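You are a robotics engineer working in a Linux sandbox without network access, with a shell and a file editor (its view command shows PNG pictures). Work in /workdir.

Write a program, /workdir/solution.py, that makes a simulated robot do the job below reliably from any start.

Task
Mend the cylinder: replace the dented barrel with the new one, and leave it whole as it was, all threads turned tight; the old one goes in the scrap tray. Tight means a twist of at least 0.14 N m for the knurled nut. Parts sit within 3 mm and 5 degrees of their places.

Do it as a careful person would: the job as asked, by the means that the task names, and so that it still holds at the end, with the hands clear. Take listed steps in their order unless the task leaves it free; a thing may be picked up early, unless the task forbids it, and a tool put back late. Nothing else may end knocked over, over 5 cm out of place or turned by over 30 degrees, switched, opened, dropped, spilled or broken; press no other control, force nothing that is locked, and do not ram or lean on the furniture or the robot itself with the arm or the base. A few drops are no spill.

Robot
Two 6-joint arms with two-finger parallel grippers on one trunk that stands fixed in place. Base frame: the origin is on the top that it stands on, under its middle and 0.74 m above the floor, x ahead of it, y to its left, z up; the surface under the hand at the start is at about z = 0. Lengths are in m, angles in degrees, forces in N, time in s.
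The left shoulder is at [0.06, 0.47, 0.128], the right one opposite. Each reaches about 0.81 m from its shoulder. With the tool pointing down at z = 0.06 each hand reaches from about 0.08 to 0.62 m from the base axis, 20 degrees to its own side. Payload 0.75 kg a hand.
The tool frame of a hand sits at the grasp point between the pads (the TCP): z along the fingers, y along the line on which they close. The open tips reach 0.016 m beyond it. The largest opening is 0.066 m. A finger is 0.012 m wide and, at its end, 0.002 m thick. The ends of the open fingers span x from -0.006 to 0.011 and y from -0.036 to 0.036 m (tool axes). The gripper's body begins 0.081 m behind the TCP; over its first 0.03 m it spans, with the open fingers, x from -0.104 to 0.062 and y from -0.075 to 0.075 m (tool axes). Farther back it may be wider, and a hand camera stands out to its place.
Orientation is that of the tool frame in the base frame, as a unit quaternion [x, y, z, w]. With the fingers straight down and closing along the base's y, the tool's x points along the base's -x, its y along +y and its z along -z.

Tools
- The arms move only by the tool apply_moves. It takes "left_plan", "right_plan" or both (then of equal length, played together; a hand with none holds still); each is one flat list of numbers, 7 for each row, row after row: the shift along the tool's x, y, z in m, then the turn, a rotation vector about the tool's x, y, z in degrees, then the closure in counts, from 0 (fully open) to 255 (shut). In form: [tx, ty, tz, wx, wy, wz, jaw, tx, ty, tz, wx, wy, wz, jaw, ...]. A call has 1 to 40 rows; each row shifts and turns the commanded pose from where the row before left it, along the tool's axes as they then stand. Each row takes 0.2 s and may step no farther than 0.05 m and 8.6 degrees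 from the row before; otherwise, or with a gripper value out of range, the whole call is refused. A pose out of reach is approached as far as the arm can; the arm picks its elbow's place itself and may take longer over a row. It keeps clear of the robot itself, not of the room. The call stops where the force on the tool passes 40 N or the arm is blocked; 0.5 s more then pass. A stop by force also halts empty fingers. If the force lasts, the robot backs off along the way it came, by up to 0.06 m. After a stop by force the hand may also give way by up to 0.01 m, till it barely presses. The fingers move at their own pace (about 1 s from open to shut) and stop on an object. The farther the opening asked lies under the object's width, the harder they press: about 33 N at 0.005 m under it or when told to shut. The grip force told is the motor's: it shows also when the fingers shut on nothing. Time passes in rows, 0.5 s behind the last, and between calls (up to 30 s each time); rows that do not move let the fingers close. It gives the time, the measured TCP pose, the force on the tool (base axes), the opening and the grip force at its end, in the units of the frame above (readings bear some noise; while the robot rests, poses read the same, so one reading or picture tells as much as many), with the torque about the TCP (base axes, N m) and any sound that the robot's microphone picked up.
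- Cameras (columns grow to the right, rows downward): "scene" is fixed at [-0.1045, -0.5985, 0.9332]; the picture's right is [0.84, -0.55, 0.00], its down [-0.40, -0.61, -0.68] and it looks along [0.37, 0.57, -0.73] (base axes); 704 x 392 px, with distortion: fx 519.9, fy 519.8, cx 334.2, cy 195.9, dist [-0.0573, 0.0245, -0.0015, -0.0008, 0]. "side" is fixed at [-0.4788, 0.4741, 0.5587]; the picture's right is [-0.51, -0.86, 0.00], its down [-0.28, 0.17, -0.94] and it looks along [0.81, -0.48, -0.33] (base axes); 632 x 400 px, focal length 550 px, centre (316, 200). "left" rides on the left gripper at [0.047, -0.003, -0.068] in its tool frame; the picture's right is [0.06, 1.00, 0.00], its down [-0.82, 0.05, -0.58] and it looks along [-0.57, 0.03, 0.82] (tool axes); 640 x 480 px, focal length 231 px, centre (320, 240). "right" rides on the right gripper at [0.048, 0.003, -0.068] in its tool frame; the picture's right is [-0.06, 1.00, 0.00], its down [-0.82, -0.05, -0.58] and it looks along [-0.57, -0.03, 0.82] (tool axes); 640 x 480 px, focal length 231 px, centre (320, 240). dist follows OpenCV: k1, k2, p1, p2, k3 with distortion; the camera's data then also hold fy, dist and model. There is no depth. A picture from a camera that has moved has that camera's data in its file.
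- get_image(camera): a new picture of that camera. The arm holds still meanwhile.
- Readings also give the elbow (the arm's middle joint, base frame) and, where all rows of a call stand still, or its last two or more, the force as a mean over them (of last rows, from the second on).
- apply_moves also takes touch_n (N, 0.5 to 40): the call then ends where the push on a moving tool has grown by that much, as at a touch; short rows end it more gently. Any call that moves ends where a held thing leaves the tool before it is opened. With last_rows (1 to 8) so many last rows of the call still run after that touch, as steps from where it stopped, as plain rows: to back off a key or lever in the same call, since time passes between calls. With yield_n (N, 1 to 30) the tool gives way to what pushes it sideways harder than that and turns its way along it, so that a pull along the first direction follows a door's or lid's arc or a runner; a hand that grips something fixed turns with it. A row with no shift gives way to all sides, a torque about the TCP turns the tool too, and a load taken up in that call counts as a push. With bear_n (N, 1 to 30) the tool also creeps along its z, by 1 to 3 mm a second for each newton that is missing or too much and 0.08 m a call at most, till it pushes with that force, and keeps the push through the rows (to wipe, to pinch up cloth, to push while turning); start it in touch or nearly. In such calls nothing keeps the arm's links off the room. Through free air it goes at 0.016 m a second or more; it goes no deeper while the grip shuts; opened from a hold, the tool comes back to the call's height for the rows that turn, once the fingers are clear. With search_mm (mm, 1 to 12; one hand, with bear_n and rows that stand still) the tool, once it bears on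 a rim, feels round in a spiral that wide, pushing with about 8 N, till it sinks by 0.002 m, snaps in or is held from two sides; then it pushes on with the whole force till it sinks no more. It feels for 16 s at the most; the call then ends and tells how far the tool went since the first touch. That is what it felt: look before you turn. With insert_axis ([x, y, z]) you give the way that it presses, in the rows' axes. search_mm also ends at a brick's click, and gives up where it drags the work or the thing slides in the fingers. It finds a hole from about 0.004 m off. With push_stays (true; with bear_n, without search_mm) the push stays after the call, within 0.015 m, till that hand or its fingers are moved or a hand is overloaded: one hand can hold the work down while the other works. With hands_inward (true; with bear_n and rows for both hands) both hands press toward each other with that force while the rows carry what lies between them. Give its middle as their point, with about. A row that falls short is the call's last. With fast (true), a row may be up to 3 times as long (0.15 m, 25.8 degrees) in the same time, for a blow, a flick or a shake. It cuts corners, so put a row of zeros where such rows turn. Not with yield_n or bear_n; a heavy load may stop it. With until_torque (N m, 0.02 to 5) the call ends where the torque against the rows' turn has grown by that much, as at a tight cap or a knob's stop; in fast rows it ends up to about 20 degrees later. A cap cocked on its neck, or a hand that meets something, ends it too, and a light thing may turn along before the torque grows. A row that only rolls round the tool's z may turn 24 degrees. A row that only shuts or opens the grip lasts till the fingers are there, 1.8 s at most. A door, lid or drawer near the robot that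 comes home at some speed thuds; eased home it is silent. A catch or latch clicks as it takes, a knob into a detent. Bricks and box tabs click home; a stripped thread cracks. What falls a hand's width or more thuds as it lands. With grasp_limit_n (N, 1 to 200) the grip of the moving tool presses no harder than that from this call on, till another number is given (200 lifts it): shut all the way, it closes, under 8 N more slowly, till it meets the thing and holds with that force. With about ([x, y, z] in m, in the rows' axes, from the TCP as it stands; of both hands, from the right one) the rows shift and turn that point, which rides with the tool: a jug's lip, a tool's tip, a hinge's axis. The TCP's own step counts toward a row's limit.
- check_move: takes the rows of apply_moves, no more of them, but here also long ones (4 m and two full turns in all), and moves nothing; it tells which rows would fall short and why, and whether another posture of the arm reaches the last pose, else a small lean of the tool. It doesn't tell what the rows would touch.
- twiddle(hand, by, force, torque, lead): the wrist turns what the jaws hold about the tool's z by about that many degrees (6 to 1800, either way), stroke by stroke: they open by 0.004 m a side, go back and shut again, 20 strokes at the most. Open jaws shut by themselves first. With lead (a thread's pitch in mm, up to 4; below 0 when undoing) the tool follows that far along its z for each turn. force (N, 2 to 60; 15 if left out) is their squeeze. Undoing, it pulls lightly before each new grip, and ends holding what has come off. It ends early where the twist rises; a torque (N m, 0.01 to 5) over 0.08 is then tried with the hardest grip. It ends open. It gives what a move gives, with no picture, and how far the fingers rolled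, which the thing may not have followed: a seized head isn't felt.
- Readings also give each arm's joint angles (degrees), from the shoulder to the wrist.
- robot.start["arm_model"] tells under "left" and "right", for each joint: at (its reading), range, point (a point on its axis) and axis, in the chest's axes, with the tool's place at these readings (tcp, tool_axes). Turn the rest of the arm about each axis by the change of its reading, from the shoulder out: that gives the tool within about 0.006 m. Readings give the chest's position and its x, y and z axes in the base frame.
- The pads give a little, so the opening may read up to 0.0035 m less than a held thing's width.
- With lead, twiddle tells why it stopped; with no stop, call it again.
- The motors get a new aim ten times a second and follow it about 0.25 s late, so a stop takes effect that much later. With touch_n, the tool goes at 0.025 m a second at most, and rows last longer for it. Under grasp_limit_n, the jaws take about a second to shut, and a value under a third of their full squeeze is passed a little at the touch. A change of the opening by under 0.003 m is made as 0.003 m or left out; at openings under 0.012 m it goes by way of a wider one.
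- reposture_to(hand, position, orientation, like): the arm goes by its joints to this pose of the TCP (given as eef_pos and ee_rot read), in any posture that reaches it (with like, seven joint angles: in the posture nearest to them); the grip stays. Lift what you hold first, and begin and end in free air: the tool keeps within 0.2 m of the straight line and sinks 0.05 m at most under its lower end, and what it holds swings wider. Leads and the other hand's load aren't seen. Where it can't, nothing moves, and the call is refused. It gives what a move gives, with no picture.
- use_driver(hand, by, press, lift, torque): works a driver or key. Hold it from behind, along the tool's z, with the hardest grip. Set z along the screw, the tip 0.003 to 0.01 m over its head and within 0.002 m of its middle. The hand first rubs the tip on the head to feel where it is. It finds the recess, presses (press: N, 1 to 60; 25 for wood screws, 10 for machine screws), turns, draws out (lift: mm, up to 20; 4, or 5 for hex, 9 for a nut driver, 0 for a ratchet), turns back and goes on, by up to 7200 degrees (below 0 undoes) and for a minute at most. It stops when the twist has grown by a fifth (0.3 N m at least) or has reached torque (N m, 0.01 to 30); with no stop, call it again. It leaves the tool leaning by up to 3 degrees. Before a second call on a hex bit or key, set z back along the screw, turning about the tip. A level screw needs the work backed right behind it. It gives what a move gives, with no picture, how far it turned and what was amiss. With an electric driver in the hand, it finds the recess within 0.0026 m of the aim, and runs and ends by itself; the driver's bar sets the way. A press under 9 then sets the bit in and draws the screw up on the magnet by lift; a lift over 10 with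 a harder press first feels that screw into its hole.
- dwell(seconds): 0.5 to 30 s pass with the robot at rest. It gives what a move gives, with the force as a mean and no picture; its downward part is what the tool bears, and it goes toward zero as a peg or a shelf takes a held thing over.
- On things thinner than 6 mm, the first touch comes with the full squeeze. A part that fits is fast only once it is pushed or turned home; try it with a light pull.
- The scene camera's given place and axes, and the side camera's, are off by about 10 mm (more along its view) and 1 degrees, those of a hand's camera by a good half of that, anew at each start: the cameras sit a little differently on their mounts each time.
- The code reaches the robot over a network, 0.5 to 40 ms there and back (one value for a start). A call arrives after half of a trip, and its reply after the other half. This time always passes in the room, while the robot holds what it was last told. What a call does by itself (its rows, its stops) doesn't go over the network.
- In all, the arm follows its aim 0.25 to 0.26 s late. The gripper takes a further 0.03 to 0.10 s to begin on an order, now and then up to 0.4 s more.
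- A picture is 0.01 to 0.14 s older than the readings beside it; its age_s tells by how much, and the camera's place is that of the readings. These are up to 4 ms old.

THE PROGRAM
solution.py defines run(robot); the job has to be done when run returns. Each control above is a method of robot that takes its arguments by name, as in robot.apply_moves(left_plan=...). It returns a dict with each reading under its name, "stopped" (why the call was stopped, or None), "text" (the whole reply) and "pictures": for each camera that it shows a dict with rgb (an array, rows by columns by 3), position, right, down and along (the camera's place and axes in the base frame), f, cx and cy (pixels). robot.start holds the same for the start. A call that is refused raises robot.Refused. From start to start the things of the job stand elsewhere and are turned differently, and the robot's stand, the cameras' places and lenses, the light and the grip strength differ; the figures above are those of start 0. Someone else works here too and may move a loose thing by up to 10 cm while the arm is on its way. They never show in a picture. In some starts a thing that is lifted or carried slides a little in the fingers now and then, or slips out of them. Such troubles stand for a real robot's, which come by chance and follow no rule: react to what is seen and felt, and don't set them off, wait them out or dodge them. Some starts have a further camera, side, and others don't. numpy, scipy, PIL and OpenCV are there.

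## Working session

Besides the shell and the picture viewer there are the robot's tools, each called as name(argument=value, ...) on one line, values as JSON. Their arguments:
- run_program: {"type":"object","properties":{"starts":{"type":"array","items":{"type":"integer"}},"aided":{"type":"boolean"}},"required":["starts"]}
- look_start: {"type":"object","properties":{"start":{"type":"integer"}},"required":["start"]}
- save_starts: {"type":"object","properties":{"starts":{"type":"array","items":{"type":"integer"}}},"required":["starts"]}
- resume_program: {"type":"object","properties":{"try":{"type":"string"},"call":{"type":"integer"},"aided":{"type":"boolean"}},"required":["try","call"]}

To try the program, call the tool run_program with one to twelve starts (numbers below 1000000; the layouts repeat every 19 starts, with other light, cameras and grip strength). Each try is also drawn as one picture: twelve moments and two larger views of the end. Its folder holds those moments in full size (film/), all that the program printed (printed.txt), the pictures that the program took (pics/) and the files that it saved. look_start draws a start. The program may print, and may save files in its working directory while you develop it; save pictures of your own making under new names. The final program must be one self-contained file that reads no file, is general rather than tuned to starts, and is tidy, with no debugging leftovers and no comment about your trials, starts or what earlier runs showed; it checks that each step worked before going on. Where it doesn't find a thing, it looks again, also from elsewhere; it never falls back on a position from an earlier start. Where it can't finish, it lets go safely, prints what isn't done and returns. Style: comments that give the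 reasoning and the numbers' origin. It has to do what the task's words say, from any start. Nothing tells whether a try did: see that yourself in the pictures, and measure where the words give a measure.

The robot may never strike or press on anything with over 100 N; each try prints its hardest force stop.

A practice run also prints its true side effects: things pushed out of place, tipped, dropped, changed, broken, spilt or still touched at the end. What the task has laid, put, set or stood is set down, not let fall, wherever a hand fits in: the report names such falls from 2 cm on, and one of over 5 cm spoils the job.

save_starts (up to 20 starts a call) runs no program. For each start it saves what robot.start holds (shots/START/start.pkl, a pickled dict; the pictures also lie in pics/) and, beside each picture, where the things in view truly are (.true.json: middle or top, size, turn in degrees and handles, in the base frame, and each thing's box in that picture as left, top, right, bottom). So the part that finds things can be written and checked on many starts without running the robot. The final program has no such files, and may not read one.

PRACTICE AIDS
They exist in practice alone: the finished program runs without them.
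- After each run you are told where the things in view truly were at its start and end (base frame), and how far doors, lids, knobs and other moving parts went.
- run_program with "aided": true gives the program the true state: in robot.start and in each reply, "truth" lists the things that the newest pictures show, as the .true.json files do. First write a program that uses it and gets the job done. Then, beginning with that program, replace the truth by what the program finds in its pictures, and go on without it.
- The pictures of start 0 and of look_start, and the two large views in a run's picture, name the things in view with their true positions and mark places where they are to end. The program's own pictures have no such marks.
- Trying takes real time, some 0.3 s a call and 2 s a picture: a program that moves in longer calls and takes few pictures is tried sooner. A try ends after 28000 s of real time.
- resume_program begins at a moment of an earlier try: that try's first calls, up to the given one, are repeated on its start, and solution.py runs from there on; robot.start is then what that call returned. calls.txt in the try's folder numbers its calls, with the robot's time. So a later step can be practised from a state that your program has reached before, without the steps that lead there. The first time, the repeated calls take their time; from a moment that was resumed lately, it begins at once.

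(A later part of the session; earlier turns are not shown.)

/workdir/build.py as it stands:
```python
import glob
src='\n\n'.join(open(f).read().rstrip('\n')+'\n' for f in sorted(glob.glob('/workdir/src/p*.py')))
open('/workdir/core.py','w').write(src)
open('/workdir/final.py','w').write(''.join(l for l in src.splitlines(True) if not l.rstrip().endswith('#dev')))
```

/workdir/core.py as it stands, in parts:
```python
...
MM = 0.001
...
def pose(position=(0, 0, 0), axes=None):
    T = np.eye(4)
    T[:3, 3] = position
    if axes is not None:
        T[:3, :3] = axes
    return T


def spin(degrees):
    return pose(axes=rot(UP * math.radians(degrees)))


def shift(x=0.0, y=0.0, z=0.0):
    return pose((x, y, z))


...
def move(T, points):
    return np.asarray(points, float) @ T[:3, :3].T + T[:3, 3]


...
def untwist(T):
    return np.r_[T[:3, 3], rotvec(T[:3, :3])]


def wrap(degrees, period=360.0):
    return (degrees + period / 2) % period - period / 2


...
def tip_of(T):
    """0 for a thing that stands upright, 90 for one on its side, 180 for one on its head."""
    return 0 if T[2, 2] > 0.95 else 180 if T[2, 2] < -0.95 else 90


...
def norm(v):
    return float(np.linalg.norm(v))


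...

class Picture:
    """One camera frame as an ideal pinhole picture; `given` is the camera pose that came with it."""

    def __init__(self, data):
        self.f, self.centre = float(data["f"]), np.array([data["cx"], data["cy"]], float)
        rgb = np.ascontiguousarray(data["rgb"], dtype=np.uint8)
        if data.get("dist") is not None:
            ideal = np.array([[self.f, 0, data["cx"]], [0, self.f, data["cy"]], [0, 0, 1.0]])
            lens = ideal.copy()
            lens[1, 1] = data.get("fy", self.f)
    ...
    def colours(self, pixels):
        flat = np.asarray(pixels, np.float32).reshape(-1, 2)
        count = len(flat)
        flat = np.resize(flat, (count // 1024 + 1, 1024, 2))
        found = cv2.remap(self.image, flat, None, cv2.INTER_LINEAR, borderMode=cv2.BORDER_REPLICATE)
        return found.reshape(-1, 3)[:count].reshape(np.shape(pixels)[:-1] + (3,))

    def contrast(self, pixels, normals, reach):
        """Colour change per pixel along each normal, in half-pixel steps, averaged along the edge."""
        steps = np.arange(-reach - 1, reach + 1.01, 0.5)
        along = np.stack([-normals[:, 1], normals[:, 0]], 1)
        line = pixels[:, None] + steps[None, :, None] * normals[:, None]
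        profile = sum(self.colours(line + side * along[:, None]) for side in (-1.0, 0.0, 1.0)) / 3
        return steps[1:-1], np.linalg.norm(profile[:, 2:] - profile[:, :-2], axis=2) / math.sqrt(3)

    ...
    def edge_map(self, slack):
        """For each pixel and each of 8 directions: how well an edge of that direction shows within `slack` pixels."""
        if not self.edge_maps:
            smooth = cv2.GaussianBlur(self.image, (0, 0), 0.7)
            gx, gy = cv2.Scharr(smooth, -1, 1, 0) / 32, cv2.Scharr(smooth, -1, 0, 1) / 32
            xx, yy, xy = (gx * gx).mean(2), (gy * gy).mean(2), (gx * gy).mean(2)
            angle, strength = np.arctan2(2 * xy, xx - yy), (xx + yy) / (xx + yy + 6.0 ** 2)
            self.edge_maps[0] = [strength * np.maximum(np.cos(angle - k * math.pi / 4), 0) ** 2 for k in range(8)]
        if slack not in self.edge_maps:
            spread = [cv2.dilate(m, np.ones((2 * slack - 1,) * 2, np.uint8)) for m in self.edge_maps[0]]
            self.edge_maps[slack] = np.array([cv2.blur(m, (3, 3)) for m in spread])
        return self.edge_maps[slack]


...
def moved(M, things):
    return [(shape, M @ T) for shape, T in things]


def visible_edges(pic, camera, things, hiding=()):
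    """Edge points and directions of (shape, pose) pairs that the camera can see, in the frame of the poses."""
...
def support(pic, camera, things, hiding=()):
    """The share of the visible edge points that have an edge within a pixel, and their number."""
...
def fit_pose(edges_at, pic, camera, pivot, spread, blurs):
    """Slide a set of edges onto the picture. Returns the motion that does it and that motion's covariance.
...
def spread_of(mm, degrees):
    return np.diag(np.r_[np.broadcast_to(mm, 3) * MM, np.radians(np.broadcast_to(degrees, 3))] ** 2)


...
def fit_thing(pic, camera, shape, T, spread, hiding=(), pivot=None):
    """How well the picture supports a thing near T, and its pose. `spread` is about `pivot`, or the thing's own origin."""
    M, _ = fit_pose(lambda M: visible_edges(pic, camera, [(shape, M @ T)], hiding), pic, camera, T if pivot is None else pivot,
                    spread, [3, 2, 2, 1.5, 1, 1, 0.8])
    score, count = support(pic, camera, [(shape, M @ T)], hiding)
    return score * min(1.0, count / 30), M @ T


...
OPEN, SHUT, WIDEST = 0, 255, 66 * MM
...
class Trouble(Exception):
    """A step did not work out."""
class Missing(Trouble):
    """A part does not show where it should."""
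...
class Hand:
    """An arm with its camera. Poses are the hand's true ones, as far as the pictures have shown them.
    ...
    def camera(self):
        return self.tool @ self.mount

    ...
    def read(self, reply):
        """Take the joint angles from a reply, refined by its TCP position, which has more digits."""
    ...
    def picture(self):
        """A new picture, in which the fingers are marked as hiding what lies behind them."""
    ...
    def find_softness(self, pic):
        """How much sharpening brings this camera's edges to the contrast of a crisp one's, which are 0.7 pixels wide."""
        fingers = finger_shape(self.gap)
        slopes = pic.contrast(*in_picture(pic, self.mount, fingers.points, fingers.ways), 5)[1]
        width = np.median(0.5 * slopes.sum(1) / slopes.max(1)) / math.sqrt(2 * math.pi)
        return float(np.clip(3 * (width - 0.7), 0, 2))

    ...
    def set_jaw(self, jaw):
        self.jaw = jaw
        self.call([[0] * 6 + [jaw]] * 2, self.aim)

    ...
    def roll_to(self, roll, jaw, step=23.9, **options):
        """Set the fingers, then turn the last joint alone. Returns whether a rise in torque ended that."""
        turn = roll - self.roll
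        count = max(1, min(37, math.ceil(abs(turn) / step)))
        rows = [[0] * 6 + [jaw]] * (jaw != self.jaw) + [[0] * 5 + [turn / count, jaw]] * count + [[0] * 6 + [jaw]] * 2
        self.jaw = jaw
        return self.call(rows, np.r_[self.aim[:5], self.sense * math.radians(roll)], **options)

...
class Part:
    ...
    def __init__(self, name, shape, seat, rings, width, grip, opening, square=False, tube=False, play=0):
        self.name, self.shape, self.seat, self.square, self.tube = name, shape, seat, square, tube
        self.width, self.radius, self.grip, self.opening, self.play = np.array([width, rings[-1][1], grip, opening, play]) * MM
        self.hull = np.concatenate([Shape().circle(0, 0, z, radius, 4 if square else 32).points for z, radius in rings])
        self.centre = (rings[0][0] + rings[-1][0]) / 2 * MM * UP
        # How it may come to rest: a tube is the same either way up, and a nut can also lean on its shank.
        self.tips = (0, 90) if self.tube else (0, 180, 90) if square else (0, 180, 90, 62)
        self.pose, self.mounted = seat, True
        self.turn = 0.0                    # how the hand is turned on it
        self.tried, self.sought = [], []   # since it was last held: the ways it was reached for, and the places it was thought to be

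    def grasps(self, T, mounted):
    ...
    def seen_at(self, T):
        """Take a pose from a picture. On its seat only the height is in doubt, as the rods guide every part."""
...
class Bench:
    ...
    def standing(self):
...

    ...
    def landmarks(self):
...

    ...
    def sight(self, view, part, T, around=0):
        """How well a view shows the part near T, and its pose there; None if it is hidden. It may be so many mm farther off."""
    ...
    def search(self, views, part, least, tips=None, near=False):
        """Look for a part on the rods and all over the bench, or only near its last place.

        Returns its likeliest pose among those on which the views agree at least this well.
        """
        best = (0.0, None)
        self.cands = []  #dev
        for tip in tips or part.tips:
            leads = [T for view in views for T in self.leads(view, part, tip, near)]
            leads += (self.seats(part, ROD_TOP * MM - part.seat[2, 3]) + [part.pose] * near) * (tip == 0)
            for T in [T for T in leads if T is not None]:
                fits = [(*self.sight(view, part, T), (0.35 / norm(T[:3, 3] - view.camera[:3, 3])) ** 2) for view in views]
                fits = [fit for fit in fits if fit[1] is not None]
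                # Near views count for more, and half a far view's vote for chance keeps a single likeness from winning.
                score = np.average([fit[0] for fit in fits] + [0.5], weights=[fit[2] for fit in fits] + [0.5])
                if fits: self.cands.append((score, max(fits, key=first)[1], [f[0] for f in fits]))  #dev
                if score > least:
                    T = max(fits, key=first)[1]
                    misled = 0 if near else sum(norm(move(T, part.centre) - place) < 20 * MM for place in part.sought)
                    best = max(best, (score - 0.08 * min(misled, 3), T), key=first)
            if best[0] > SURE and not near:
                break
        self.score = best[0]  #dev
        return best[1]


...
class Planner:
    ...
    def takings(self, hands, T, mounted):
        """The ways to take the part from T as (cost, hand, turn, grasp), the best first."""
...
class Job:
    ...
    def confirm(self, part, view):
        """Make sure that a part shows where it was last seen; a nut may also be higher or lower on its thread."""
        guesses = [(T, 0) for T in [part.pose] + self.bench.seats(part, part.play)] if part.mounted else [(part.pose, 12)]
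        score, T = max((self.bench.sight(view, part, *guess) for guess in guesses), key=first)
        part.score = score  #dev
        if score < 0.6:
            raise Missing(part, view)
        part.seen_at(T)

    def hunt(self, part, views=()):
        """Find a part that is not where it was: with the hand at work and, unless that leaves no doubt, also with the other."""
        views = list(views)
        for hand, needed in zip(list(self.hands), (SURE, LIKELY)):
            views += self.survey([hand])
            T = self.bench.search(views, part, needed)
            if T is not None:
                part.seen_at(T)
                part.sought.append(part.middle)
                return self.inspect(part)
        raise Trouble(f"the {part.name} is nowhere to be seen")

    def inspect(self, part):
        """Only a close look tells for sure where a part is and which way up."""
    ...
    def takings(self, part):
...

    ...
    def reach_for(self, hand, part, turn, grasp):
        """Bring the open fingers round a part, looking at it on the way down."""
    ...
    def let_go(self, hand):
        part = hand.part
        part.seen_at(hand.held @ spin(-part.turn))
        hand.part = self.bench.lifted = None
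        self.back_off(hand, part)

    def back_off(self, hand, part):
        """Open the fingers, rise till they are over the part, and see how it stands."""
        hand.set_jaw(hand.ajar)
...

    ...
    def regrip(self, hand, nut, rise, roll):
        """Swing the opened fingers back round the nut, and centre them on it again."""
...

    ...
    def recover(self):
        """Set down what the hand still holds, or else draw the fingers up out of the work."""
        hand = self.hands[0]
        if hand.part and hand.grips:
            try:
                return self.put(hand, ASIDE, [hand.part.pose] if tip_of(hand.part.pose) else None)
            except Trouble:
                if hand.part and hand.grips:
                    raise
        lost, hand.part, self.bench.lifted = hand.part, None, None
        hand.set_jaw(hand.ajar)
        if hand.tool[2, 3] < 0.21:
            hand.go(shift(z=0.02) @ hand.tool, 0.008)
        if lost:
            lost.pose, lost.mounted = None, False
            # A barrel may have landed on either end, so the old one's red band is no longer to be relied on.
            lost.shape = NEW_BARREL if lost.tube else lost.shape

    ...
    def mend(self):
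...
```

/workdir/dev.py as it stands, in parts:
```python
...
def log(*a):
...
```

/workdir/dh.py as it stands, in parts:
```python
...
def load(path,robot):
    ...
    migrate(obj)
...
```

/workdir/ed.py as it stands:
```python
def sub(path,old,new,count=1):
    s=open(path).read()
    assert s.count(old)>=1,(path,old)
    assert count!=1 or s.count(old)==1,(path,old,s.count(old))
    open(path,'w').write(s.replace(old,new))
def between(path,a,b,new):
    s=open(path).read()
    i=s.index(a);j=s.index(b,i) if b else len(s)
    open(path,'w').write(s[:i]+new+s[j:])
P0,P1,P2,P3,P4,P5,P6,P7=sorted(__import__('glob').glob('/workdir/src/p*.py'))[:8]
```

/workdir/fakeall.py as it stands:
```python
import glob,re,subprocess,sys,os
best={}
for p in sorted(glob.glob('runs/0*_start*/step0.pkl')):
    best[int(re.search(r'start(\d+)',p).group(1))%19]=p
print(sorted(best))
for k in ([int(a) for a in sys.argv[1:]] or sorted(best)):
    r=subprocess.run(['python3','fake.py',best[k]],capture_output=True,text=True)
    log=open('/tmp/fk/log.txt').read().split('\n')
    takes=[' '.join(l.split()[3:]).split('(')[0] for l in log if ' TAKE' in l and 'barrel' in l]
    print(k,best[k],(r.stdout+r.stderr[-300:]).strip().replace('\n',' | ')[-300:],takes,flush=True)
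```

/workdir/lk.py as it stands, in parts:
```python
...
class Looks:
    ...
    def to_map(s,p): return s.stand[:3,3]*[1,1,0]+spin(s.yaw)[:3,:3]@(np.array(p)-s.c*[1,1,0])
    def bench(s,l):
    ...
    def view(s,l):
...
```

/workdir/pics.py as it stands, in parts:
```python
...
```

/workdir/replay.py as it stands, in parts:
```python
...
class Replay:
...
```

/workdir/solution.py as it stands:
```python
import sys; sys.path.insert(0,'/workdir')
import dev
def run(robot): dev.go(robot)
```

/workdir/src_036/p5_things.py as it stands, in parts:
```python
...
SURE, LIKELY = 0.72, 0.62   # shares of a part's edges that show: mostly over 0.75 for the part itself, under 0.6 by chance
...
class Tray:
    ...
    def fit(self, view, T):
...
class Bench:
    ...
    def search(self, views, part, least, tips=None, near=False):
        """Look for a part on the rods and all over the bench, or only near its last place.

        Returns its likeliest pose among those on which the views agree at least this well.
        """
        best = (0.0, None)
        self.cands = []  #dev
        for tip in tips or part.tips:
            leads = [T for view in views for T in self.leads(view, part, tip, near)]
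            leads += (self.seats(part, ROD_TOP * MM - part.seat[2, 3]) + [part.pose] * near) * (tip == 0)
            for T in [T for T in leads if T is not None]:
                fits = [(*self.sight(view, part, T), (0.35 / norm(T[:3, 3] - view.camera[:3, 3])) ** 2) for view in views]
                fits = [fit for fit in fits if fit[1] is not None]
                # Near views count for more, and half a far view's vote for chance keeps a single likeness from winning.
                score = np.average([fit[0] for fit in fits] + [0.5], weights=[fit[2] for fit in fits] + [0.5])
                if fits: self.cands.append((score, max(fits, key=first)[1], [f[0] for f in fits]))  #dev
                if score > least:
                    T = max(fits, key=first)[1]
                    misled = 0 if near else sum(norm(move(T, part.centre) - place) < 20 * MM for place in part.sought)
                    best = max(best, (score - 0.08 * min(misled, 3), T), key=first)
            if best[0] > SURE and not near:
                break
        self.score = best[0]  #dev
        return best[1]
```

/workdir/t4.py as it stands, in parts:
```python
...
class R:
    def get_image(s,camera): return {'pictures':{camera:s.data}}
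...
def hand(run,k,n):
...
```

```bash
cd /workdir && cat > t20.py <<'E'
"""chroma gain: true vs false scores"""
from lk import *
import core,glob
G=[1.0]
def vivid(d,g):
    m=d.mean(-1,keepdims=True);return m+g*(d-m)
def contrast(self,pixels,normals,reach):
    steps=np.arange(-reach-1,reach+1.01,0.5);along=np.stack([-normals[:,1],normals[:,0]],1)
    line=pixels[:,None]+steps[None,:,None]*normals[:,None]
    profile=sum(self.colours(line+side*along[:,None]) for side in (-1.0,0.0,1.0))/3
    return steps[1:-1],np.linalg.norm(vivid(profile[:,2:]-profile[:,:-2],G[0]),axis=2)/math.sqrt(3)
Picture.contrast=contrast
if __name__=='__main__':
  rng=np.random.default_rng(0)
  for run in sys.argv[1:]:
    K=Looks(run);res={}
    for l in K.L[12::3]:
        if not l['parts'] or not l['placed']: continue
        v=K.view(l);b=K.bench(l)
        for p in b.standing():
            if p.mounted: continue
            d=norm(p.middle-v.camera[:3,3])
            if d>.45: continue
            key=(p.name.split()[0],'near' if d<.2 else 'far')
            offs=[shift(*(rng.uniform(.03,.06)*np.array([np.cos(a),np.sin(a)]))) for a in rng.uniform(0,6.28,2)]
            for g in (1,2,3):
                G[0]=g
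                s,T=b.sight(v,p,p.pose,3)
                if T is None or s<.3: break
                res.setdefault(key,{}).setdefault(g,[[],[]])[0].append(s)
                for o in offs:
                    s,T=b.sight(v,p,o@p.pose,12)
                    if T is not None and norm(T[:3,3]-p.pose[:3,3])>.012: res[key][g][1].append(s)
    for key in sorted(res):
        print(run[-3:],key,' | '.join('g%d true %.2f %.2f false %.2f %.2f'%(g,*np.percentile(t,[10,50]),*np.percentile(f or [0],[50,90])) for g,(t,f) in res[key].items()),len(res[key][1][0]),flush=True)
E
(timeout 560 python3 t20.py 037_start115 037_start114 > /tmp/a.txt 2>&1 &  timeout 560 python3 t20.py 037_start129 034_start110 > /tmp/b.txt 2>&1; wait; cat /tmp/a.txt /tmp/b.txt)
```

```text
115 ('dented', 'far') g1 true 0.73 0.81 false 0.27 0.43 | g2 true 0.81 0.86 false 0.28 0.43 | g3 true 0.82 0.87 false 0.29 0.44 14
115 ('end', 'near') g1 true 0.84 0.84 false 0.23 0.24 | g2 true 0.86 0.86 false 0.24 0.24 | g3 true 0.85 0.85 false 0.24 0.25 1
115 ('new', 'far') g1 true 0.50 0.68 false 0.19 0.34 | g2 true 0.61 0.78 false 0.26 0.35 | g3 true 0.63 0.81 false 0.30 0.37 7
115 ('new', 'near') g1 true 0.71 0.71 false 0.12 0.14 | g2 true 0.76 0.76 false 0.13 0.15 | g3 true 0.77 0.77 false 0.14 0.16 1
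115 ('nut', 'far') g1 true 0.86 0.90 false 0.09 0.17 | g2 true 0.87 0.94 false 0.10 0.17 | g3 true 0.86 0.93 false 0.10 0.19 15
115 ('nut', 'near') g1 true 0.62 0.88 false 0.04 0.11 | g2 true 0.71 0.91 false 0.04 0.11 | g3 true 0.82 0.91 false 0.05 0.12 11
114 ('dented', 'far') g1 true 0.85 0.90 false 0.39 0.43 | g2 true 0.89 0.93 false 0.40 0.47 | g3 true 0.88 0.90 false 0.41 0.48 12
114 ('end', 'far') g1 true 0.88 0.91 false 0.31 0.41 | g2 true 0.89 0.91 false 0.32 0.42 | g3 true 0.89 0.91 false 0.34 0.42 6
114 ('end', 'near') g1 true 0.92 0.92 false 0.30 0.37 | g2 true 0.93 0.93 false 0.32 0.39 | g3 true 0.94 0.94 false 0.37 0.43 1
114 ('new', 'far') g1 true 0.36 0.83 false 0.33 0.44 | g2 true 0.39 0.85 false 0.36 0.46 | g3 true 0.42 0.86 false 0.37 0.49 7
114 ('new', 'near') g1 true 0.81 0.82 false 0.25 0.26 | g2 true 0.87 0.87 false 0.28 0.28 | g3 true 0.88 0.89 false 0.32 0.33 2
114 ('nut', 'far') g1 true 0.91 0.96 false 0.12 0.30 | g2 true 0.91 0.97 false 0.13 0.30 | g3 true 0.91 0.97 false 0.15 0.31 15
114 ('nut', 'near') g1 true 0.79 0.96 false 0.09 0.23 | g2 true 0.86 0.96 false 0.11 0.25 | g3 true 0.91 0.96 false 0.14 0.27 13
129 ('dented', 'far') g1 true 0.65 0.67 false 0.21 0.25 | g2 true 0.74 0.76 false 0.23 0.28 | g3 true 0.76 0.78 false 0.23 0.33 6
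129 ('end', 'far') g1 true 0.78 0.84 false 0.26 0.36 | g2 true 0.79 0.84 false 0.27 0.37 | g3 true 0.80 0.84 false 0.28 0.39 7
129 ('end', 'near') g1 true 0.74 0.74 false 0.13 0.17 | g2 true 0.76 0.76 false 0.14 0.18 | g3 true 0.77 0.77 false 0.14 0.18 1
129 ('new', 'far') g1 true 0.61 0.69 false 0.37 0.47 | g2 true 0.69 0.70 false 0.37 0.48 | g3 true 0.71 0.71 false 0.39 0.51 3
129 ('new', 'near') g1 true 0.56 0.63 false 0.17 0.18 | g2 true 0.59 0.65 false 0.17 0.19 | g3 true 0.61 0.67 false 0.18 0.20 2
129 ('nut', 'far') g1 true 0.68 0.73 false 0.13 0.17 | g2 true 0.78 0.85 false 0.15 0.17 | g3 true 0.84 0.90 false 0.16 0.21 6
129 ('nut', 'near') g1 true 0.74 0.86 false 0.04 0.15 | g2 true 0.85 0.91 false 0.04 0.16 | g3 true 0.93 0.94 false 0.05 0.18 7
110 ('dented', 'far') g1 true 0.67 0.75 false 0.27 0.35 | g2 true 0.74 0.81 false 0.30 0.36 | g3 true 0.80 0.85 false 0.33 0.38 10
110 ('dented', 'near') g1 true 0.79 0.79 false 0.17 0.20 | g2 true 0.83 0.83 false 0.18 0.20 | g3 true 0.86 0.86 false 0.21 0.23 1
110 ('end', 'far') g1 true 0.93 0.93 false 0.39 0.39 | g2 true 0.94 0.94 false 0.43 0.43 | g3 true 0.93 0.93 false 0.44 0.44 1
110 ('end', 'near') g1 true 0.95 0.95 false 0.20 0.24 | g2 true 0.96 0.96 false 0.21 0.25 | g3 true 0.97 0.97 false 0.23 0.28 2
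110 ('new', 'far') g1 true 0.76 0.80 false 0.21 0.39 | g2 true 0.79 0.81 false 0.23 0.42 | g3 true 0.81 0.85 false 0.27 0.47 7
110 ('nut', 'far') g1 true 0.82 0.89 false 0.12 0.16 | g2 true 0.87 0.93 false 0.13 0.17 | g3 true 0.90 0.95 false 0.14 0.18 19
110 ('nut', 'near') g1 true 0.89 0.92 false 0.11 0.20 | g2 true 0.93 0.96 false 0.11 0.23 | g3 true 0.95 0.98 false 0.13 0.22 11
```

```bash
cd /workdir && cat > t21.py <<'E'
"""chroma gain: effect on fitted positions"""
from t20 import *
for run in sys.argv[1:]:
    K=Looks(run);L=[];H={}
    for l in K.L[12::2]:
        if not l['parts'] or not l['placed']: continue
        v=K.view(l);b=K.bench(l)
        d=norm(b.stand[:3,3]+.17*UP-v.camera[:3,3])
        if d<.16:
            r=[]
            for g in (1,2.5):
                G[0]=g;th=b.landmarks()
                M,_=fit_pose(lambda M:visible_edges(v.pic,v.camera,moved(M,th),v.hiding),v.pic,v.camera,b.stand@shift(z=.17),spread_of(2,.5),[1.5,1,1,.8,.8])
                r.append((move(M,move(b.stand,[0,0,.17])),support(v.pic,v.camera,moved(M,th),v.hiding)[0]))
            L.append(np.r_[(r[1][0]-r[0][0])*1e3,r[0][1],r[1][1]])
        if l['held']:
            r=[]
            for g in (1,2.5):
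                G[0]=g;s,T=fit_thing(v.pic,v.camera,b.lifted.shape,l['held'][1],spread_of(2,1));r.append((T[:3,3],s))
            H.setdefault(b.lifted.name.split()[0],[]).append(np.r_[(r[1][0]-r[0][0])*1e3,r[0][1],r[1][1]])
    for k,a in [('locate',L)]+list(H.items()):
        a=np.array(a);print(run[-3:],k,len(a),'rms',np.sqrt((a[:,:3]**2).mean(0)).round(2),'max',abs(a[:,:3]).max(0).round(2),'score min',a[:,3:].min(0).round(2),'mean',a[:,3:].mean(0).round(2),flush=True)
E
(timeout 560 python3 t21.py 037_start115 037_start114 037_start118 > /tmp/a.txt 2>&1 &  timeout 560 python3 t21.py 037_start129 034_start110 037_start121 > /tmp/b.txt 2>&1; wait; cat /tmp/a.txt /tmp/b.txt)
```

```text
115 locate 24 rms [0.03 0.02 0.06] max [0.1  0.07 0.24] score min [0.14 0.1 ] mean [0.75 0.78]
115 nut 11 rms [0.04 0.05 0.07] max [0.1  0.1  0.16] score min [0.85 0.88] mean [0.91 0.94]
115 end 3 rms [0.   0.01 0.02] max [0.   0.02 0.02] score min [0.83 0.86] mean [0.84 0.87]
115 dented 1 rms [0.04 0.14 0.  ] max [0.04 0.14 0.  ] score min [0.77 0.81] mean [0.77 0.81]
115 new 3 rms [0.06 0.21 0.06] max [0.09 0.34 0.1 ] score min [0.7  0.74] mean [0.71 0.76]
114 locate 28 rms [0.03 0.05 0.08] max [0.09 0.24 0.22] score min [0.76 0.8 ] mean [0.87 0.9 ]
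114 nut 13 rms [0.04 0.05 0.07] max [0.1  0.1  0.12] score min [0.75 0.78] mean [0.9  0.94]
114 end 4 rms [0.01 0.01 0.01] max [0.02 0.01 0.02] score min [0.91 0.93] mean [0.94 0.95]
114 dented 2 rms [0.06 0.02 0.01] max [0.08 0.02 0.01] score min [0.76 0.83] mean [0.8  0.84]
114 new 2 rms [0.03 0.11 0.04] max [0.04 0.15 0.05] score min [0.72 0.74] mean [0.74 0.78]
118 locate 23 rms [0.02 0.01 0.04] max [0.08 0.04 0.08] score min [0.72 0.77] mean [0.82 0.85]
118 nut 14 rms [0.02 0.05 0.06] max [0.04 0.11 0.15] score min [0.91 0.92] mean [0.94 0.97]
118 end 4 rms [0.01 0.01 0.01] max [0.02 0.01 0.02] score min [0.91 0.94] mean [0.93 0.94]
118 dented 2 rms [0.04 0.08 0.03] max [0.04 0.1  0.04] score min [0.8  0.84] mean [0.8  0.86]
118 new 3 rms [0.02 0.03 0.01] max [0.02 0.04 0.01] score min [0.77 0.8 ] mean [0.86 0.87]
129 locate 28 rms [0.03 0.03 0.12] max [0.09 0.1  0.42] score min [0. 0.] mean [0.66 0.7 ]
129 nut 13 rms [0.04 0.07 0.1 ] max [0.09 0.13 0.17] score min [0.79 0.89] mean [0.92 0.96]
129 end 3 rms [0.02 0.02 0.02] max [0.03 0.03 0.03] score min [0.71 0.74] mean [0.72 0.76]
129 dented 2 rms [0.01 0.07 0.03] max [0.02 0.09 0.03] score min [0.72 0.75] mean [0.72 0.77]
129 new 3 rms [0.01 0.03 0.01] max [0.01 0.05 0.01] score min [0.81 0.81] mean [0.84 0.85]
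110 locate 25 rms [0.01 0.03 0.05] max [0.02 0.1  0.16] score min [0.73 0.76] mean [0.82 0.85]
110 nut 12 rms [0.02 0.05 0.07] max [0.05 0.13 0.15] score min [0.87 0.93] mean [0.93 0.95]
110 end 4 rms [0.01 0.01 0.01] max [0.02 0.02 0.02] score min [0.88 0.9 ] mean [0.93 0.94]
110 dented 2 rms [0.03 0.07 0.03] max [0.05 0.09 0.03] score min [0.76 0.83] mean [0.76 0.84]
110 new 3 rms [0.01 0.08 0.02] max [0.02 0.13 0.04] score min [0.8  0.83] mean [0.86 0.88]
121 locate 21 rms [0.02 0.02 0.05] max [0.1  0.06 0.18] score min [0.72 0.72] mean [0.85 0.87]
121 nut 14 rms [0.03 0.03 0.06] max [0.08 0.05 0.13] score min [0.89 0.91] mean [0.96 0.97]
121 end 4 rms [0.01 0.   0.01] max [0.02 0.01 0.02] score min [0.93 0.93] mean [0.94 0.95]
121 dented 2 rms [0.01 0.01 0.04] max [0.01 0.01 0.05] score min [0.72 0.76] mean [0.74 0.8 ]
121 new 2 rms [0.02 0.06 0.01] max [0.02 0.09 0.01] score min [0.72 0.74] mean [0.76 0.78]
```

```bash
cd /workdir && cat > t22.py <<'E'
from t20 import *
from replay import Replay
for run in sys.argv[1:]:
    out=[]
    for g in (1,2.5):
        G[0]=g;r=Replay(run);h=Hand(r,'right');h.picture();out.append((h.softness,h.mount))
    print(run,'%.2f %.2f'%(out[0][0],out[1][0]),(untwist(inv(out[0][1])@out[1][1])*[1e3,1e3,1e3,57,57,57]).round(2))
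E
python3 t22.py $(cd runs; ls -d 037_*)
```

```text
037_start112 0.76 0.99 [ 0.   -0.03  0.02 -0.01 -0.   -0.  ]
037_start113 0.00 0.00 [-0.01  0.    0.    0.    0.   -0.  ]
037_start114 0.00 0.18 [ 0.02  0.02 -0.    0.01 -0.01  0.  ]
037_start115 0.00 0.00 [ 0. -0.  0. -0. -0. -0.]
037_start116 0.25 0.52 [ 0.01  0.    0.    0.   -0.    0.  ]
037_start117 1.08 1.28 [-0.01 -0.01  0.   -0.01  0.01 -0.  ]
037_start118 0.46 0.53 [-0.   -0.    0.01  0.    0.    0.  ]
037_start119 0.40 0.56 [-0.01  0.    0.    0.    0.01 -0.  ]
037_start120 0.62 0.76 [-0.   -0.01  0.   -0.01  0.   -0.  ]
037_start121 0.40 0.66 [ 0.   -0.01  0.01 -0.    0.    0.  ]
037_start122 0.52 0.63 [ 0.01  0.02 -0.01  0.01 -0.01  0.  ]
037_start129 0.25 0.35 [-0. -0.  0. -0.  0. -0.]
```

```bash
cd /workdir && python3 - <<'E'
from ed import *
sub(P1,'''class Picture:
    """One camera''','''def vivid(colours):
    """Colour counts for more than brightness: in the hand's shadow, brass and steel are just as dark as the wood."""
    grey = colours.mean(-1, keepdims=True)
    return grey + 2.5 * (colours - grey)


class Picture:
    """One camera''')
sub(P1,"np.linalg.norm(profile[:, 2:] - profile[:, :-2], axis=2)","np.linalg.norm(vivid(profile[:, 2:] - profile[:, :-2]), axis=2)")
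sub(P1,"cv2.GaussianBlur(self.image, (0, 0), 0.7)","cv2.GaussianBlur(vivid(self.image), (0, 0), 0.7)")
sub(P3,"which are 0.7 pixels wide","which are 0.75 pixels wide")
sub(P3,"3 * (width - 0.7)","3 * (width - 0.75)")
sub(P5,"""        self.turn = 0.0                    # how the hand is turned on it
""","""        self.turn = 0.0                    # how the hand is turned on it
        self.laid = 0                      # the tip at which it was last put down; None after a fall
""")
sub(P5,"""                    best = max(best, (score - 0.08 * min(misled, 3), T), key=first)
""","""                    # Whoever moves a part leaves it the same way up.
                    toppled = part.laid not in (None, tip_of(T))
                    best = max(best, (score - 0.08 * min(misled, 3) - 0.1 * toppled, T), key=first)
""")
sub(P7,"""        part.seen_at(hand.held @ spin(-part.turn))
""","""        part.seen_at(hand.held @ spin(-part.turn))
        part.laid = tip_of(part.pose)
""")
sub(P7,"lost.pose, lost.mounted = None, False","lost.pose, lost.mounted, lost.laid = None, False, None")
sub(P7,"""        if score < 0.6:
            raise Missing(part, view)""","""        # An empty place scores 0.2 or so; a find that the fingers have not borne out yet has to do better than a known one.
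        if score < (0.6 if part.sought else 0.45):
            raise Missing(part, view)""")
E
python3 build.py; ls t1[0-9].py; head -30 t16.py; grep -l "search" t*.py
```

```text
t10.py
t11.py
t12.py
t13.py
t14.py
t15.py
t16.py
t17.py
t18.py
t19.py
from dh import *
def lying(p,x,y,axis):
    T=shift(x,y)@spin(axis)@tipped(90);return shift(z=-p.span(T)[0])@T
for run,x,y,ax in (('033_start70',.163,.104,124),('033_start75',.177,.086,83)):
    spy,job=pickle.load(open(f'runs/{run}/step6.pkl','rb'));migrate(job);b=job.bench;p=b.new
    p.pose=lying(p,x,y,ax);p.mounted=False
    print(run,'middle',p.middle,'in stand',move(inv(b.stand),p.middle))
    ways=Planner(b,p).takings(job.hands,p.pose,False)
    for cost,h,turn,g in ways[:6]:
        tool=p.pose@spin(turn)@g.pose;over=p.span(p.pose)[1]-tool[2,3]+TIP+7*MM;height=max(p.way_out(p.pose,False),over)
        out=[]
        for z in (0,height):
            T=shift(z=z)@tool;q,m=h.joints_for(T,h.guess_joints(T));out.append((np.round(np.degrees(q)),round(m*1e3,1)))
        print(' %.1f'%cost,h.name,turn,round(g.tilt),out)
print(np.degrees(h.limits).T)
t11.py
t8.py
t9.py
```

```bash
cd /workdir && cat > t23.py <<'E'
"""global search on recorded surveys: best true vs best false candidate, for chroma gain 1 and the present"""
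from lk import *
import re,core
V=core.vivid
for run in sys.argv[1:]:
    K=Looks(run);lines=open(f'runs/{run}/log.txt').read().split('\n');done=0
    for l in lines:
        m=re.match(r'(\d+) t\d+ +search (\w+ \w+)  ([\d.]+)',l)
        if not m or done>=3: continue
        n=int(m[1]);ls=[x for x in K.L if x['n']<=n and x['placed'] and x['parts']][-5:]
        if n<70: ls=[x for x in K.L if x['n']<=n and x['placed'] and x['parts']][-10:]
        else: done+=1
        b=K.bench(ls[-1]);p=[q for q in b.parts if q.name==m[2]][0];p.laid=None
        name='knurled nut' if p.play else p.name
        tr=[K.to_map(t['centre']) for x in ls for t in x['truth'] if t['name']==name]
        out=[]
        for f in (lambda c:c,V):
            core.vivid=f;views=[K.view(x) for x in ls]
            b.search(views,p,2,tips=[0] if n<70 else None)
            good=[c[0] for c in b.cands if any(norm(move(c[1],p.centre)-t)<.015 for t in tr)];bad=[c[0] for c in b.cands if not any(norm(move(c[1],p.centre)-t)<.025 for t in tr)]
            out.append('true %.2f false %.2f'%(max(good+[0]),max(bad+[0])))
        print(run,n,p.name,len(tr),' -> '.join(out),flush=True)
E
(timeout 570 python3 t23.py 037_start115 037_start114 037_start119 037_start120 033_start57 033_start59 033_start60 033_start63 > /tmp/a.txt 2>&1 &  timeout 570 python3 t23.py 037_start129 033_start64 033_start69 033_start70 033_start71 033_start72 033_start74 033_start77 > /tmp/b.txt 2>&1; wait; cat /tmp/a.txt /tmp/b.txt)
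```

```text
037_start115 26 new barrel 10 true 0.73 false 0.52 -> true 0.78 false 0.53
037_start115 258 nut 4 20 true 0.85 false 0.60 -> true 0.87 false 0.59
037_start115 269 nut 4 20 true 0.72 false 0.54 -> true 0.65 false 0.55
037_start115 750 nut 4 20 true 0.85 false 0.60 -> true 0.86 false 0.60
037_start114 26 new barrel 10 true 0.76 false 0.51 -> true 0.81 false 0.51
037_start114 328 new barrel 5 true 0.72 false 0.73 -> true 0.77 false 0.75
037_start114 347 new barrel 5 true 0.73 false 0.73 -> true 0.78 false 0.73
037_start119 26 new barrel 10 true 0.76 false 0.56 -> true 0.80 false 0.54
037_start119 328 new barrel 5 true 0.68 false 0.74 -> true 0.72 false 0.74
037_start120 26 new barrel 10 true 0.70 false 0.46 -> true 0.76 false 0.46
037_start120 388 end cover 5 true 0.81 false 0.59 -> true 0.81 false 0.61
033_start57 26 new barrel 10 true 0.76 false 0.50 -> true 0.79 false 0.51
033_start57 82 nut 1 20 true 0.86 false 0.53 -> true 0.89 false 0.53
033_start57 226 nut 3 20 true 0.89 false 0.53 -> true 0.92 false 0.54
033_start57 570 nut 2 20 true 0.89 false 0.46 -> true 0.89 false 0.46
033_start59 26 new barrel 10 true 0.80 false 0.55 -> true 0.85 false 0.53
033_start59 398 end cover 5 true 0.81 false 0.58 -> true 0.82 false 0.58
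033_start59 465 nut 1 20 true 0.91 false 0.58 -> true 0.91 false 0.56
033_start59 576 nut 2 20 true 0.87 false 0.59 -> true 0.86 false 0.59
033_start60 26 new barrel 10 true 0.76 false 0.52 -> true 0.80 false 0.52
033_start60 441 nut 1 20 true 0.89 false 0.56 -> true 0.88 false 0.55
033_start60 602 nut 1 20 true 0.81 false 0.53 -> true 0.83 false 0.56
033_start60 776 nut 1 20 true 0.80 false 0.50 -> true 0.82 false 0.54
033_start63 26 new barrel 10 true 0.73 false 0.47 -> true 0.78 false 0.48
033_start63 345 new barrel 5 true 0.73 false 0.70 -> true 0.79 false 0.69
037_start129 26 new barrel 10 true 0.68 false 0.46 -> true 0.74 false 0.46
037_start129 356 new barrel 5 true 0.62 false 0.63 -> true 0.67 false 0.65
037_start129 367 new barrel 5 true 0.74 false 0.65 -> true 0.78 false 0.66
037_start129 382 new barrel 5 true 0.74 false 0.62 -> true 0.79 false 0.68
033_start64 26 new barrel 10 true 0.77 false 0.54 -> true 0.80 false 0.55
033_start64 338 new barrel 5 true 0.69 false 0.70 -> true 0.75 false 0.73
033_start69 26 new barrel 10 true 0.80 false 0.53 -> true 0.83 false 0.53
033_start69 337 new barrel 5 true 0.78 false 0.72 -> true 0.81 false 0.72
033_start69 653 nut 3 20 true 0.80 false 0.51 -> true 0.81 false 0.52
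033_start69 825 nut 3 20 true 0.83 false 0.52 -> true 0.87 false 0.48
033_start70 26 new barrel 10 true 0.77 false 0.51 -> true 0.82 false 0.51
033_start70 298 dented barrel 5 true 0.81 false 0.64 -> true 0.84 false 0.66
033_start70 370 new barrel 5 true 0.81 false 0.72 -> true 0.82 false 0.74
033_start70 388 new barrel 5 true 0.79 false 0.70 -> true 0.81 false 0.72
033_start71 26 new barrel 10 true 0.71 false 0.51 -> true 0.77 false 0.52
033_start71 330 new barrel 5 true 0.65 false 0.66 -> true 0.74 false 0.68
033_start71 341 new barrel 5 true 0.71 false 0.69 -> true 0.74 false 0.70
033_start71 356 new barrel 5 true 0.73 false 0.71 -> true 0.76 false 0.71
033_start72 26 new barrel 10 true 0.70 false 0.44 -> true 0.73 false 0.47
033_start72 144 nut 2 20 true 0.87 false 0.56 -> true 0.88 false 0.48
033_start72 250 nut 3 20 true 0.83 false 0.45 -> true 0.89 false 0.42
033_start72 496 nut 1 20 true 0.80 false 0.48 -> true 0.83 false 0.49
033_start74 26 new barrel 10 true 0.75 false 0.50 -> true 0.79 false 0.50
033_start74 340 new barrel 5 true 0.81 false 0.71 -> true 0.88 false 0.68
033_start74 516 nut 1 20 true 0.85 false 0.56 -> true 0.89 false 0.55
033_start74 754 nut 3 20 true 0.89 false 0.65 -> true 0.89 false 0.60
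033_start77 26 new barrel 10 true 0.79 false 0.54 -> true 0.81 false 0.54
033_start77 445 nut 1 20 true 0.82 false 0.62 -> true 0.70 false 0.62
033_start77 624 nut 1 20 true 0.80 false 0.60 -> true 0.82 false 0.60
033_start77 803 nut 1 20 true 0.80 false 0.61 -> true 0.83 false 0.59
```

```bash
cd /workdir && python3 - <<'E'
from ed import *
between(P5,"                fits = [fit for fit in fits if fit[1] is not None]\n","            if best[0] > SURE and not near:","""                fits = [fit for fit in fits if fit[1] is not None]
                # Near views count for more, and half a far view's vote for chance keeps a single likeness from winning.
                score = np.average([fit[0] for fit in fits] + [0.5], weights=[fit[2] for fit in fits] + [0.5])
                if fits: self.cands.append((score, max(fits, key=first)[1], [f[0] for f in fits]))  #dev
                # Whoever moves a part leaves it the same way up.
                score -= 0.1 * (part.laid not in (None, tip_of(T)))
                if score > least:
                    T = max(fits, key=first)[1]
                    misled = 0 if near else sum(norm(move(T, part.centre) - place) < 20 * MM for place in part.sought)
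                    best = max(best, (score - 0.08 * min(misled, 3), T), key=first)
""")
sub(P7,"""        raise Trouble(f"the {part.name} is nowhere to be seen")

    def inspect""","""        part.laid = None
        raise Trouble(f"the {part.name} is nowhere to be seen")

    def inspect""")
E
sed -n '/def search/,$p' src/p5_things.py; python3 build.py; cat runs/031_start57/solution.py
```

```text
    def search(self, views, part, least, tips=None, near=False):
        """Look for a part on the rods and all over the bench, or only near its last place.

        Returns its likeliest pose among those on which the views agree at least this well.
        """
        best = (0.0, None)
        self.cands = []  #dev
        for tip in tips or part.tips:
            leads = [T for view in views for T in self.leads(view, part, tip, near)]
            leads += (self.seats(part, ROD_TOP * MM - part.seat[2, 3]) + [part.pose] * near) * (tip == 0)
            for T in [T for T in leads if T is not None]:
                fits = [(*self.sight(view, part, T), (0.35 / norm(T[:3, 3] - view.camera[:3, 3])) ** 2) for view in views]
                fits = [fit for fit in fits if fit[1] is not None]
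                # Near views count for more, and half a far view's vote for chance keeps a single likeness from winning.
                score = np.average([fit[0] for fit in fits] + [0.5], weights=[fit[2] for fit in fits] + [0.5])
                if fits: self.cands.append((score, max(fits, key=first)[1], [f[0] for f in fits]))  #dev
                # Whoever moves a part leaves it the same way up.
                score -= 0.1 * (part.laid not in (None, tip_of(T)))
                if score > least:
                    T = max(fits, key=first)[1]
                    misled = 0 if near else sum(norm(move(T, part.centre) - place) < 20 * MM for place in part.sought)
                    best = max(best, (score - 0.08 * min(misled, 3), T), key=first)
            if best[0] > SURE and not near:
                break
        self.score = best[0]  #dev
        return best[1]
import sys; sys.path.insert(0,'/workdir')
import dev
C,O,N='end cover','dented barrel','new barrel'
def n(*a): return {('nut %d'%(k//10),k%10) for k in a}
PLAN={57:n(11,31,22),77:n(12,22,32,42),59:n(12,22)|{(C,2)},72:n(21,42,12),74:n(12,32)|{(N,1)},60:n(12,22),63:{(N,1)},64:{(N,1)},69:n(32,42),70:n(42)|{(N,1)},71:{(N,1)},75:n(12)|{(N,1)}}
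def run(robot):
    dev.drops(PLAN[dev.start_no()])
    dev.go(robot)
```

```bash
cd /workdir && cat >> dev.py <<'E'

def verify(job):
    """turn each nut on in small steps and note at which torque it starts to follow"""
    for nut in job.bench.nuts:
        hand,turn,grasp=job.takings(nut)[0][1:]
        job.reach_for(hand,nut,turn,grasp)
        job.regrip(hand,nut,0,-30);hand.roll_to(-20,hand.ajar,3)
        idle=[]
        for k in range(4): hand.roll_to(hand.roll+3,hand.ajar);idle.append(hand.torque)
        hand.set_jaw(SHUT);rows=[]
        def yaw():
            ROB.get_image(camera='scene')
            c=[t for t in ROB.truth if t['name']=='end cover'][0]['centre'];o=(nut.seat[:3,3]-job.bench.stand[:3,3])
            return min([t for t in ROB.truth if t['name']=='knurled nut'],key=lambda t:norm((np.array(t['centre'])-c-o)[:2]))['yaw']
        y0=yaw()
        for k in range(16):
            hand.roll_to(hand.roll+3,SHUT);tq=hand.torque;d=wrap(y0-yaw());rows.append('%.2f/%d'%(tq,d))
            if d>=4: break
        log('VERIFY',nut.name,'idle %.3f'%np.mean(idle),*rows)
        job.back_off(hand,nut)
def mend_verify(job):
    job.mend();log('MENDED');verify(job)
E
sed 's/dev.go(robot)/dev.go(robot,do=dev.mend_verify)/' runs/031_start57/solution.py > solution.py; cat solution.py; timeout 300 python3 fakeall.py 2 2>&1 | tail -1; python3 - <<'E'
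import pickle,sys
sys.path.insert(0,'/workdir')
from dh import *
spy,job=pickle.load(open('/workdir/runs/037_start112/step0.pkl','rb'));print(spy.start['truth'][:3])
E
```

```text
import sys; sys.path.insert(0,'/workdir')
import dev
C,O,N='end cover','dented barrel','new barrel'
def n(*a): return {('nut %d'%(k//10),k%10) for k in a}
PLAN={57:n(11,31,22),77:n(12,22,32,42),59:n(12,22)|{(C,2)},72:n(21,42,12),74:n(12,32)|{(N,1)},60:n(12,22),63:{(N,1)},64:{(N,1)},69:n(32,42),70:n(42)|{(N,1)},71:{(N,1)},75:n(12)|{(N,1)}}
def run(robot):
    dev.drops(PLAN[dev.start_no()])
    dev.go(robot,do=dev.mend_verify)
2 runs/037_start116/step0.pkl done 504 943.4000000000588 ['dented barrel right turn 90 tilt 15 ', 'new barrel left turn 309 tilt 6 ']
[{'name': 'new barrel', 'centre': [0.222, 0.113, 0.035], 'size': [0.053, 0.053, 0.07], 'yaw': 136.0, 'tilt': 0, 'foot_top_z': [0.0, 0.07]}, {'name': 'end cover', 'centre': [0.185, -0.025, 0.149], 'size': [0.06, 0.06, 0.027], 'yaw': -90.0, 'tilt': 0, 'foot_top_z': [0.135, 0.162]}, {'name': 'knurled nut', 'centre': [0.162, -0.002, 0.17], 'size': [0.022, 0.022, 0.02], 'yaw': -90.0, 'tilt': 0, 'foot_top_z': [0.16, 0.18]}]
```

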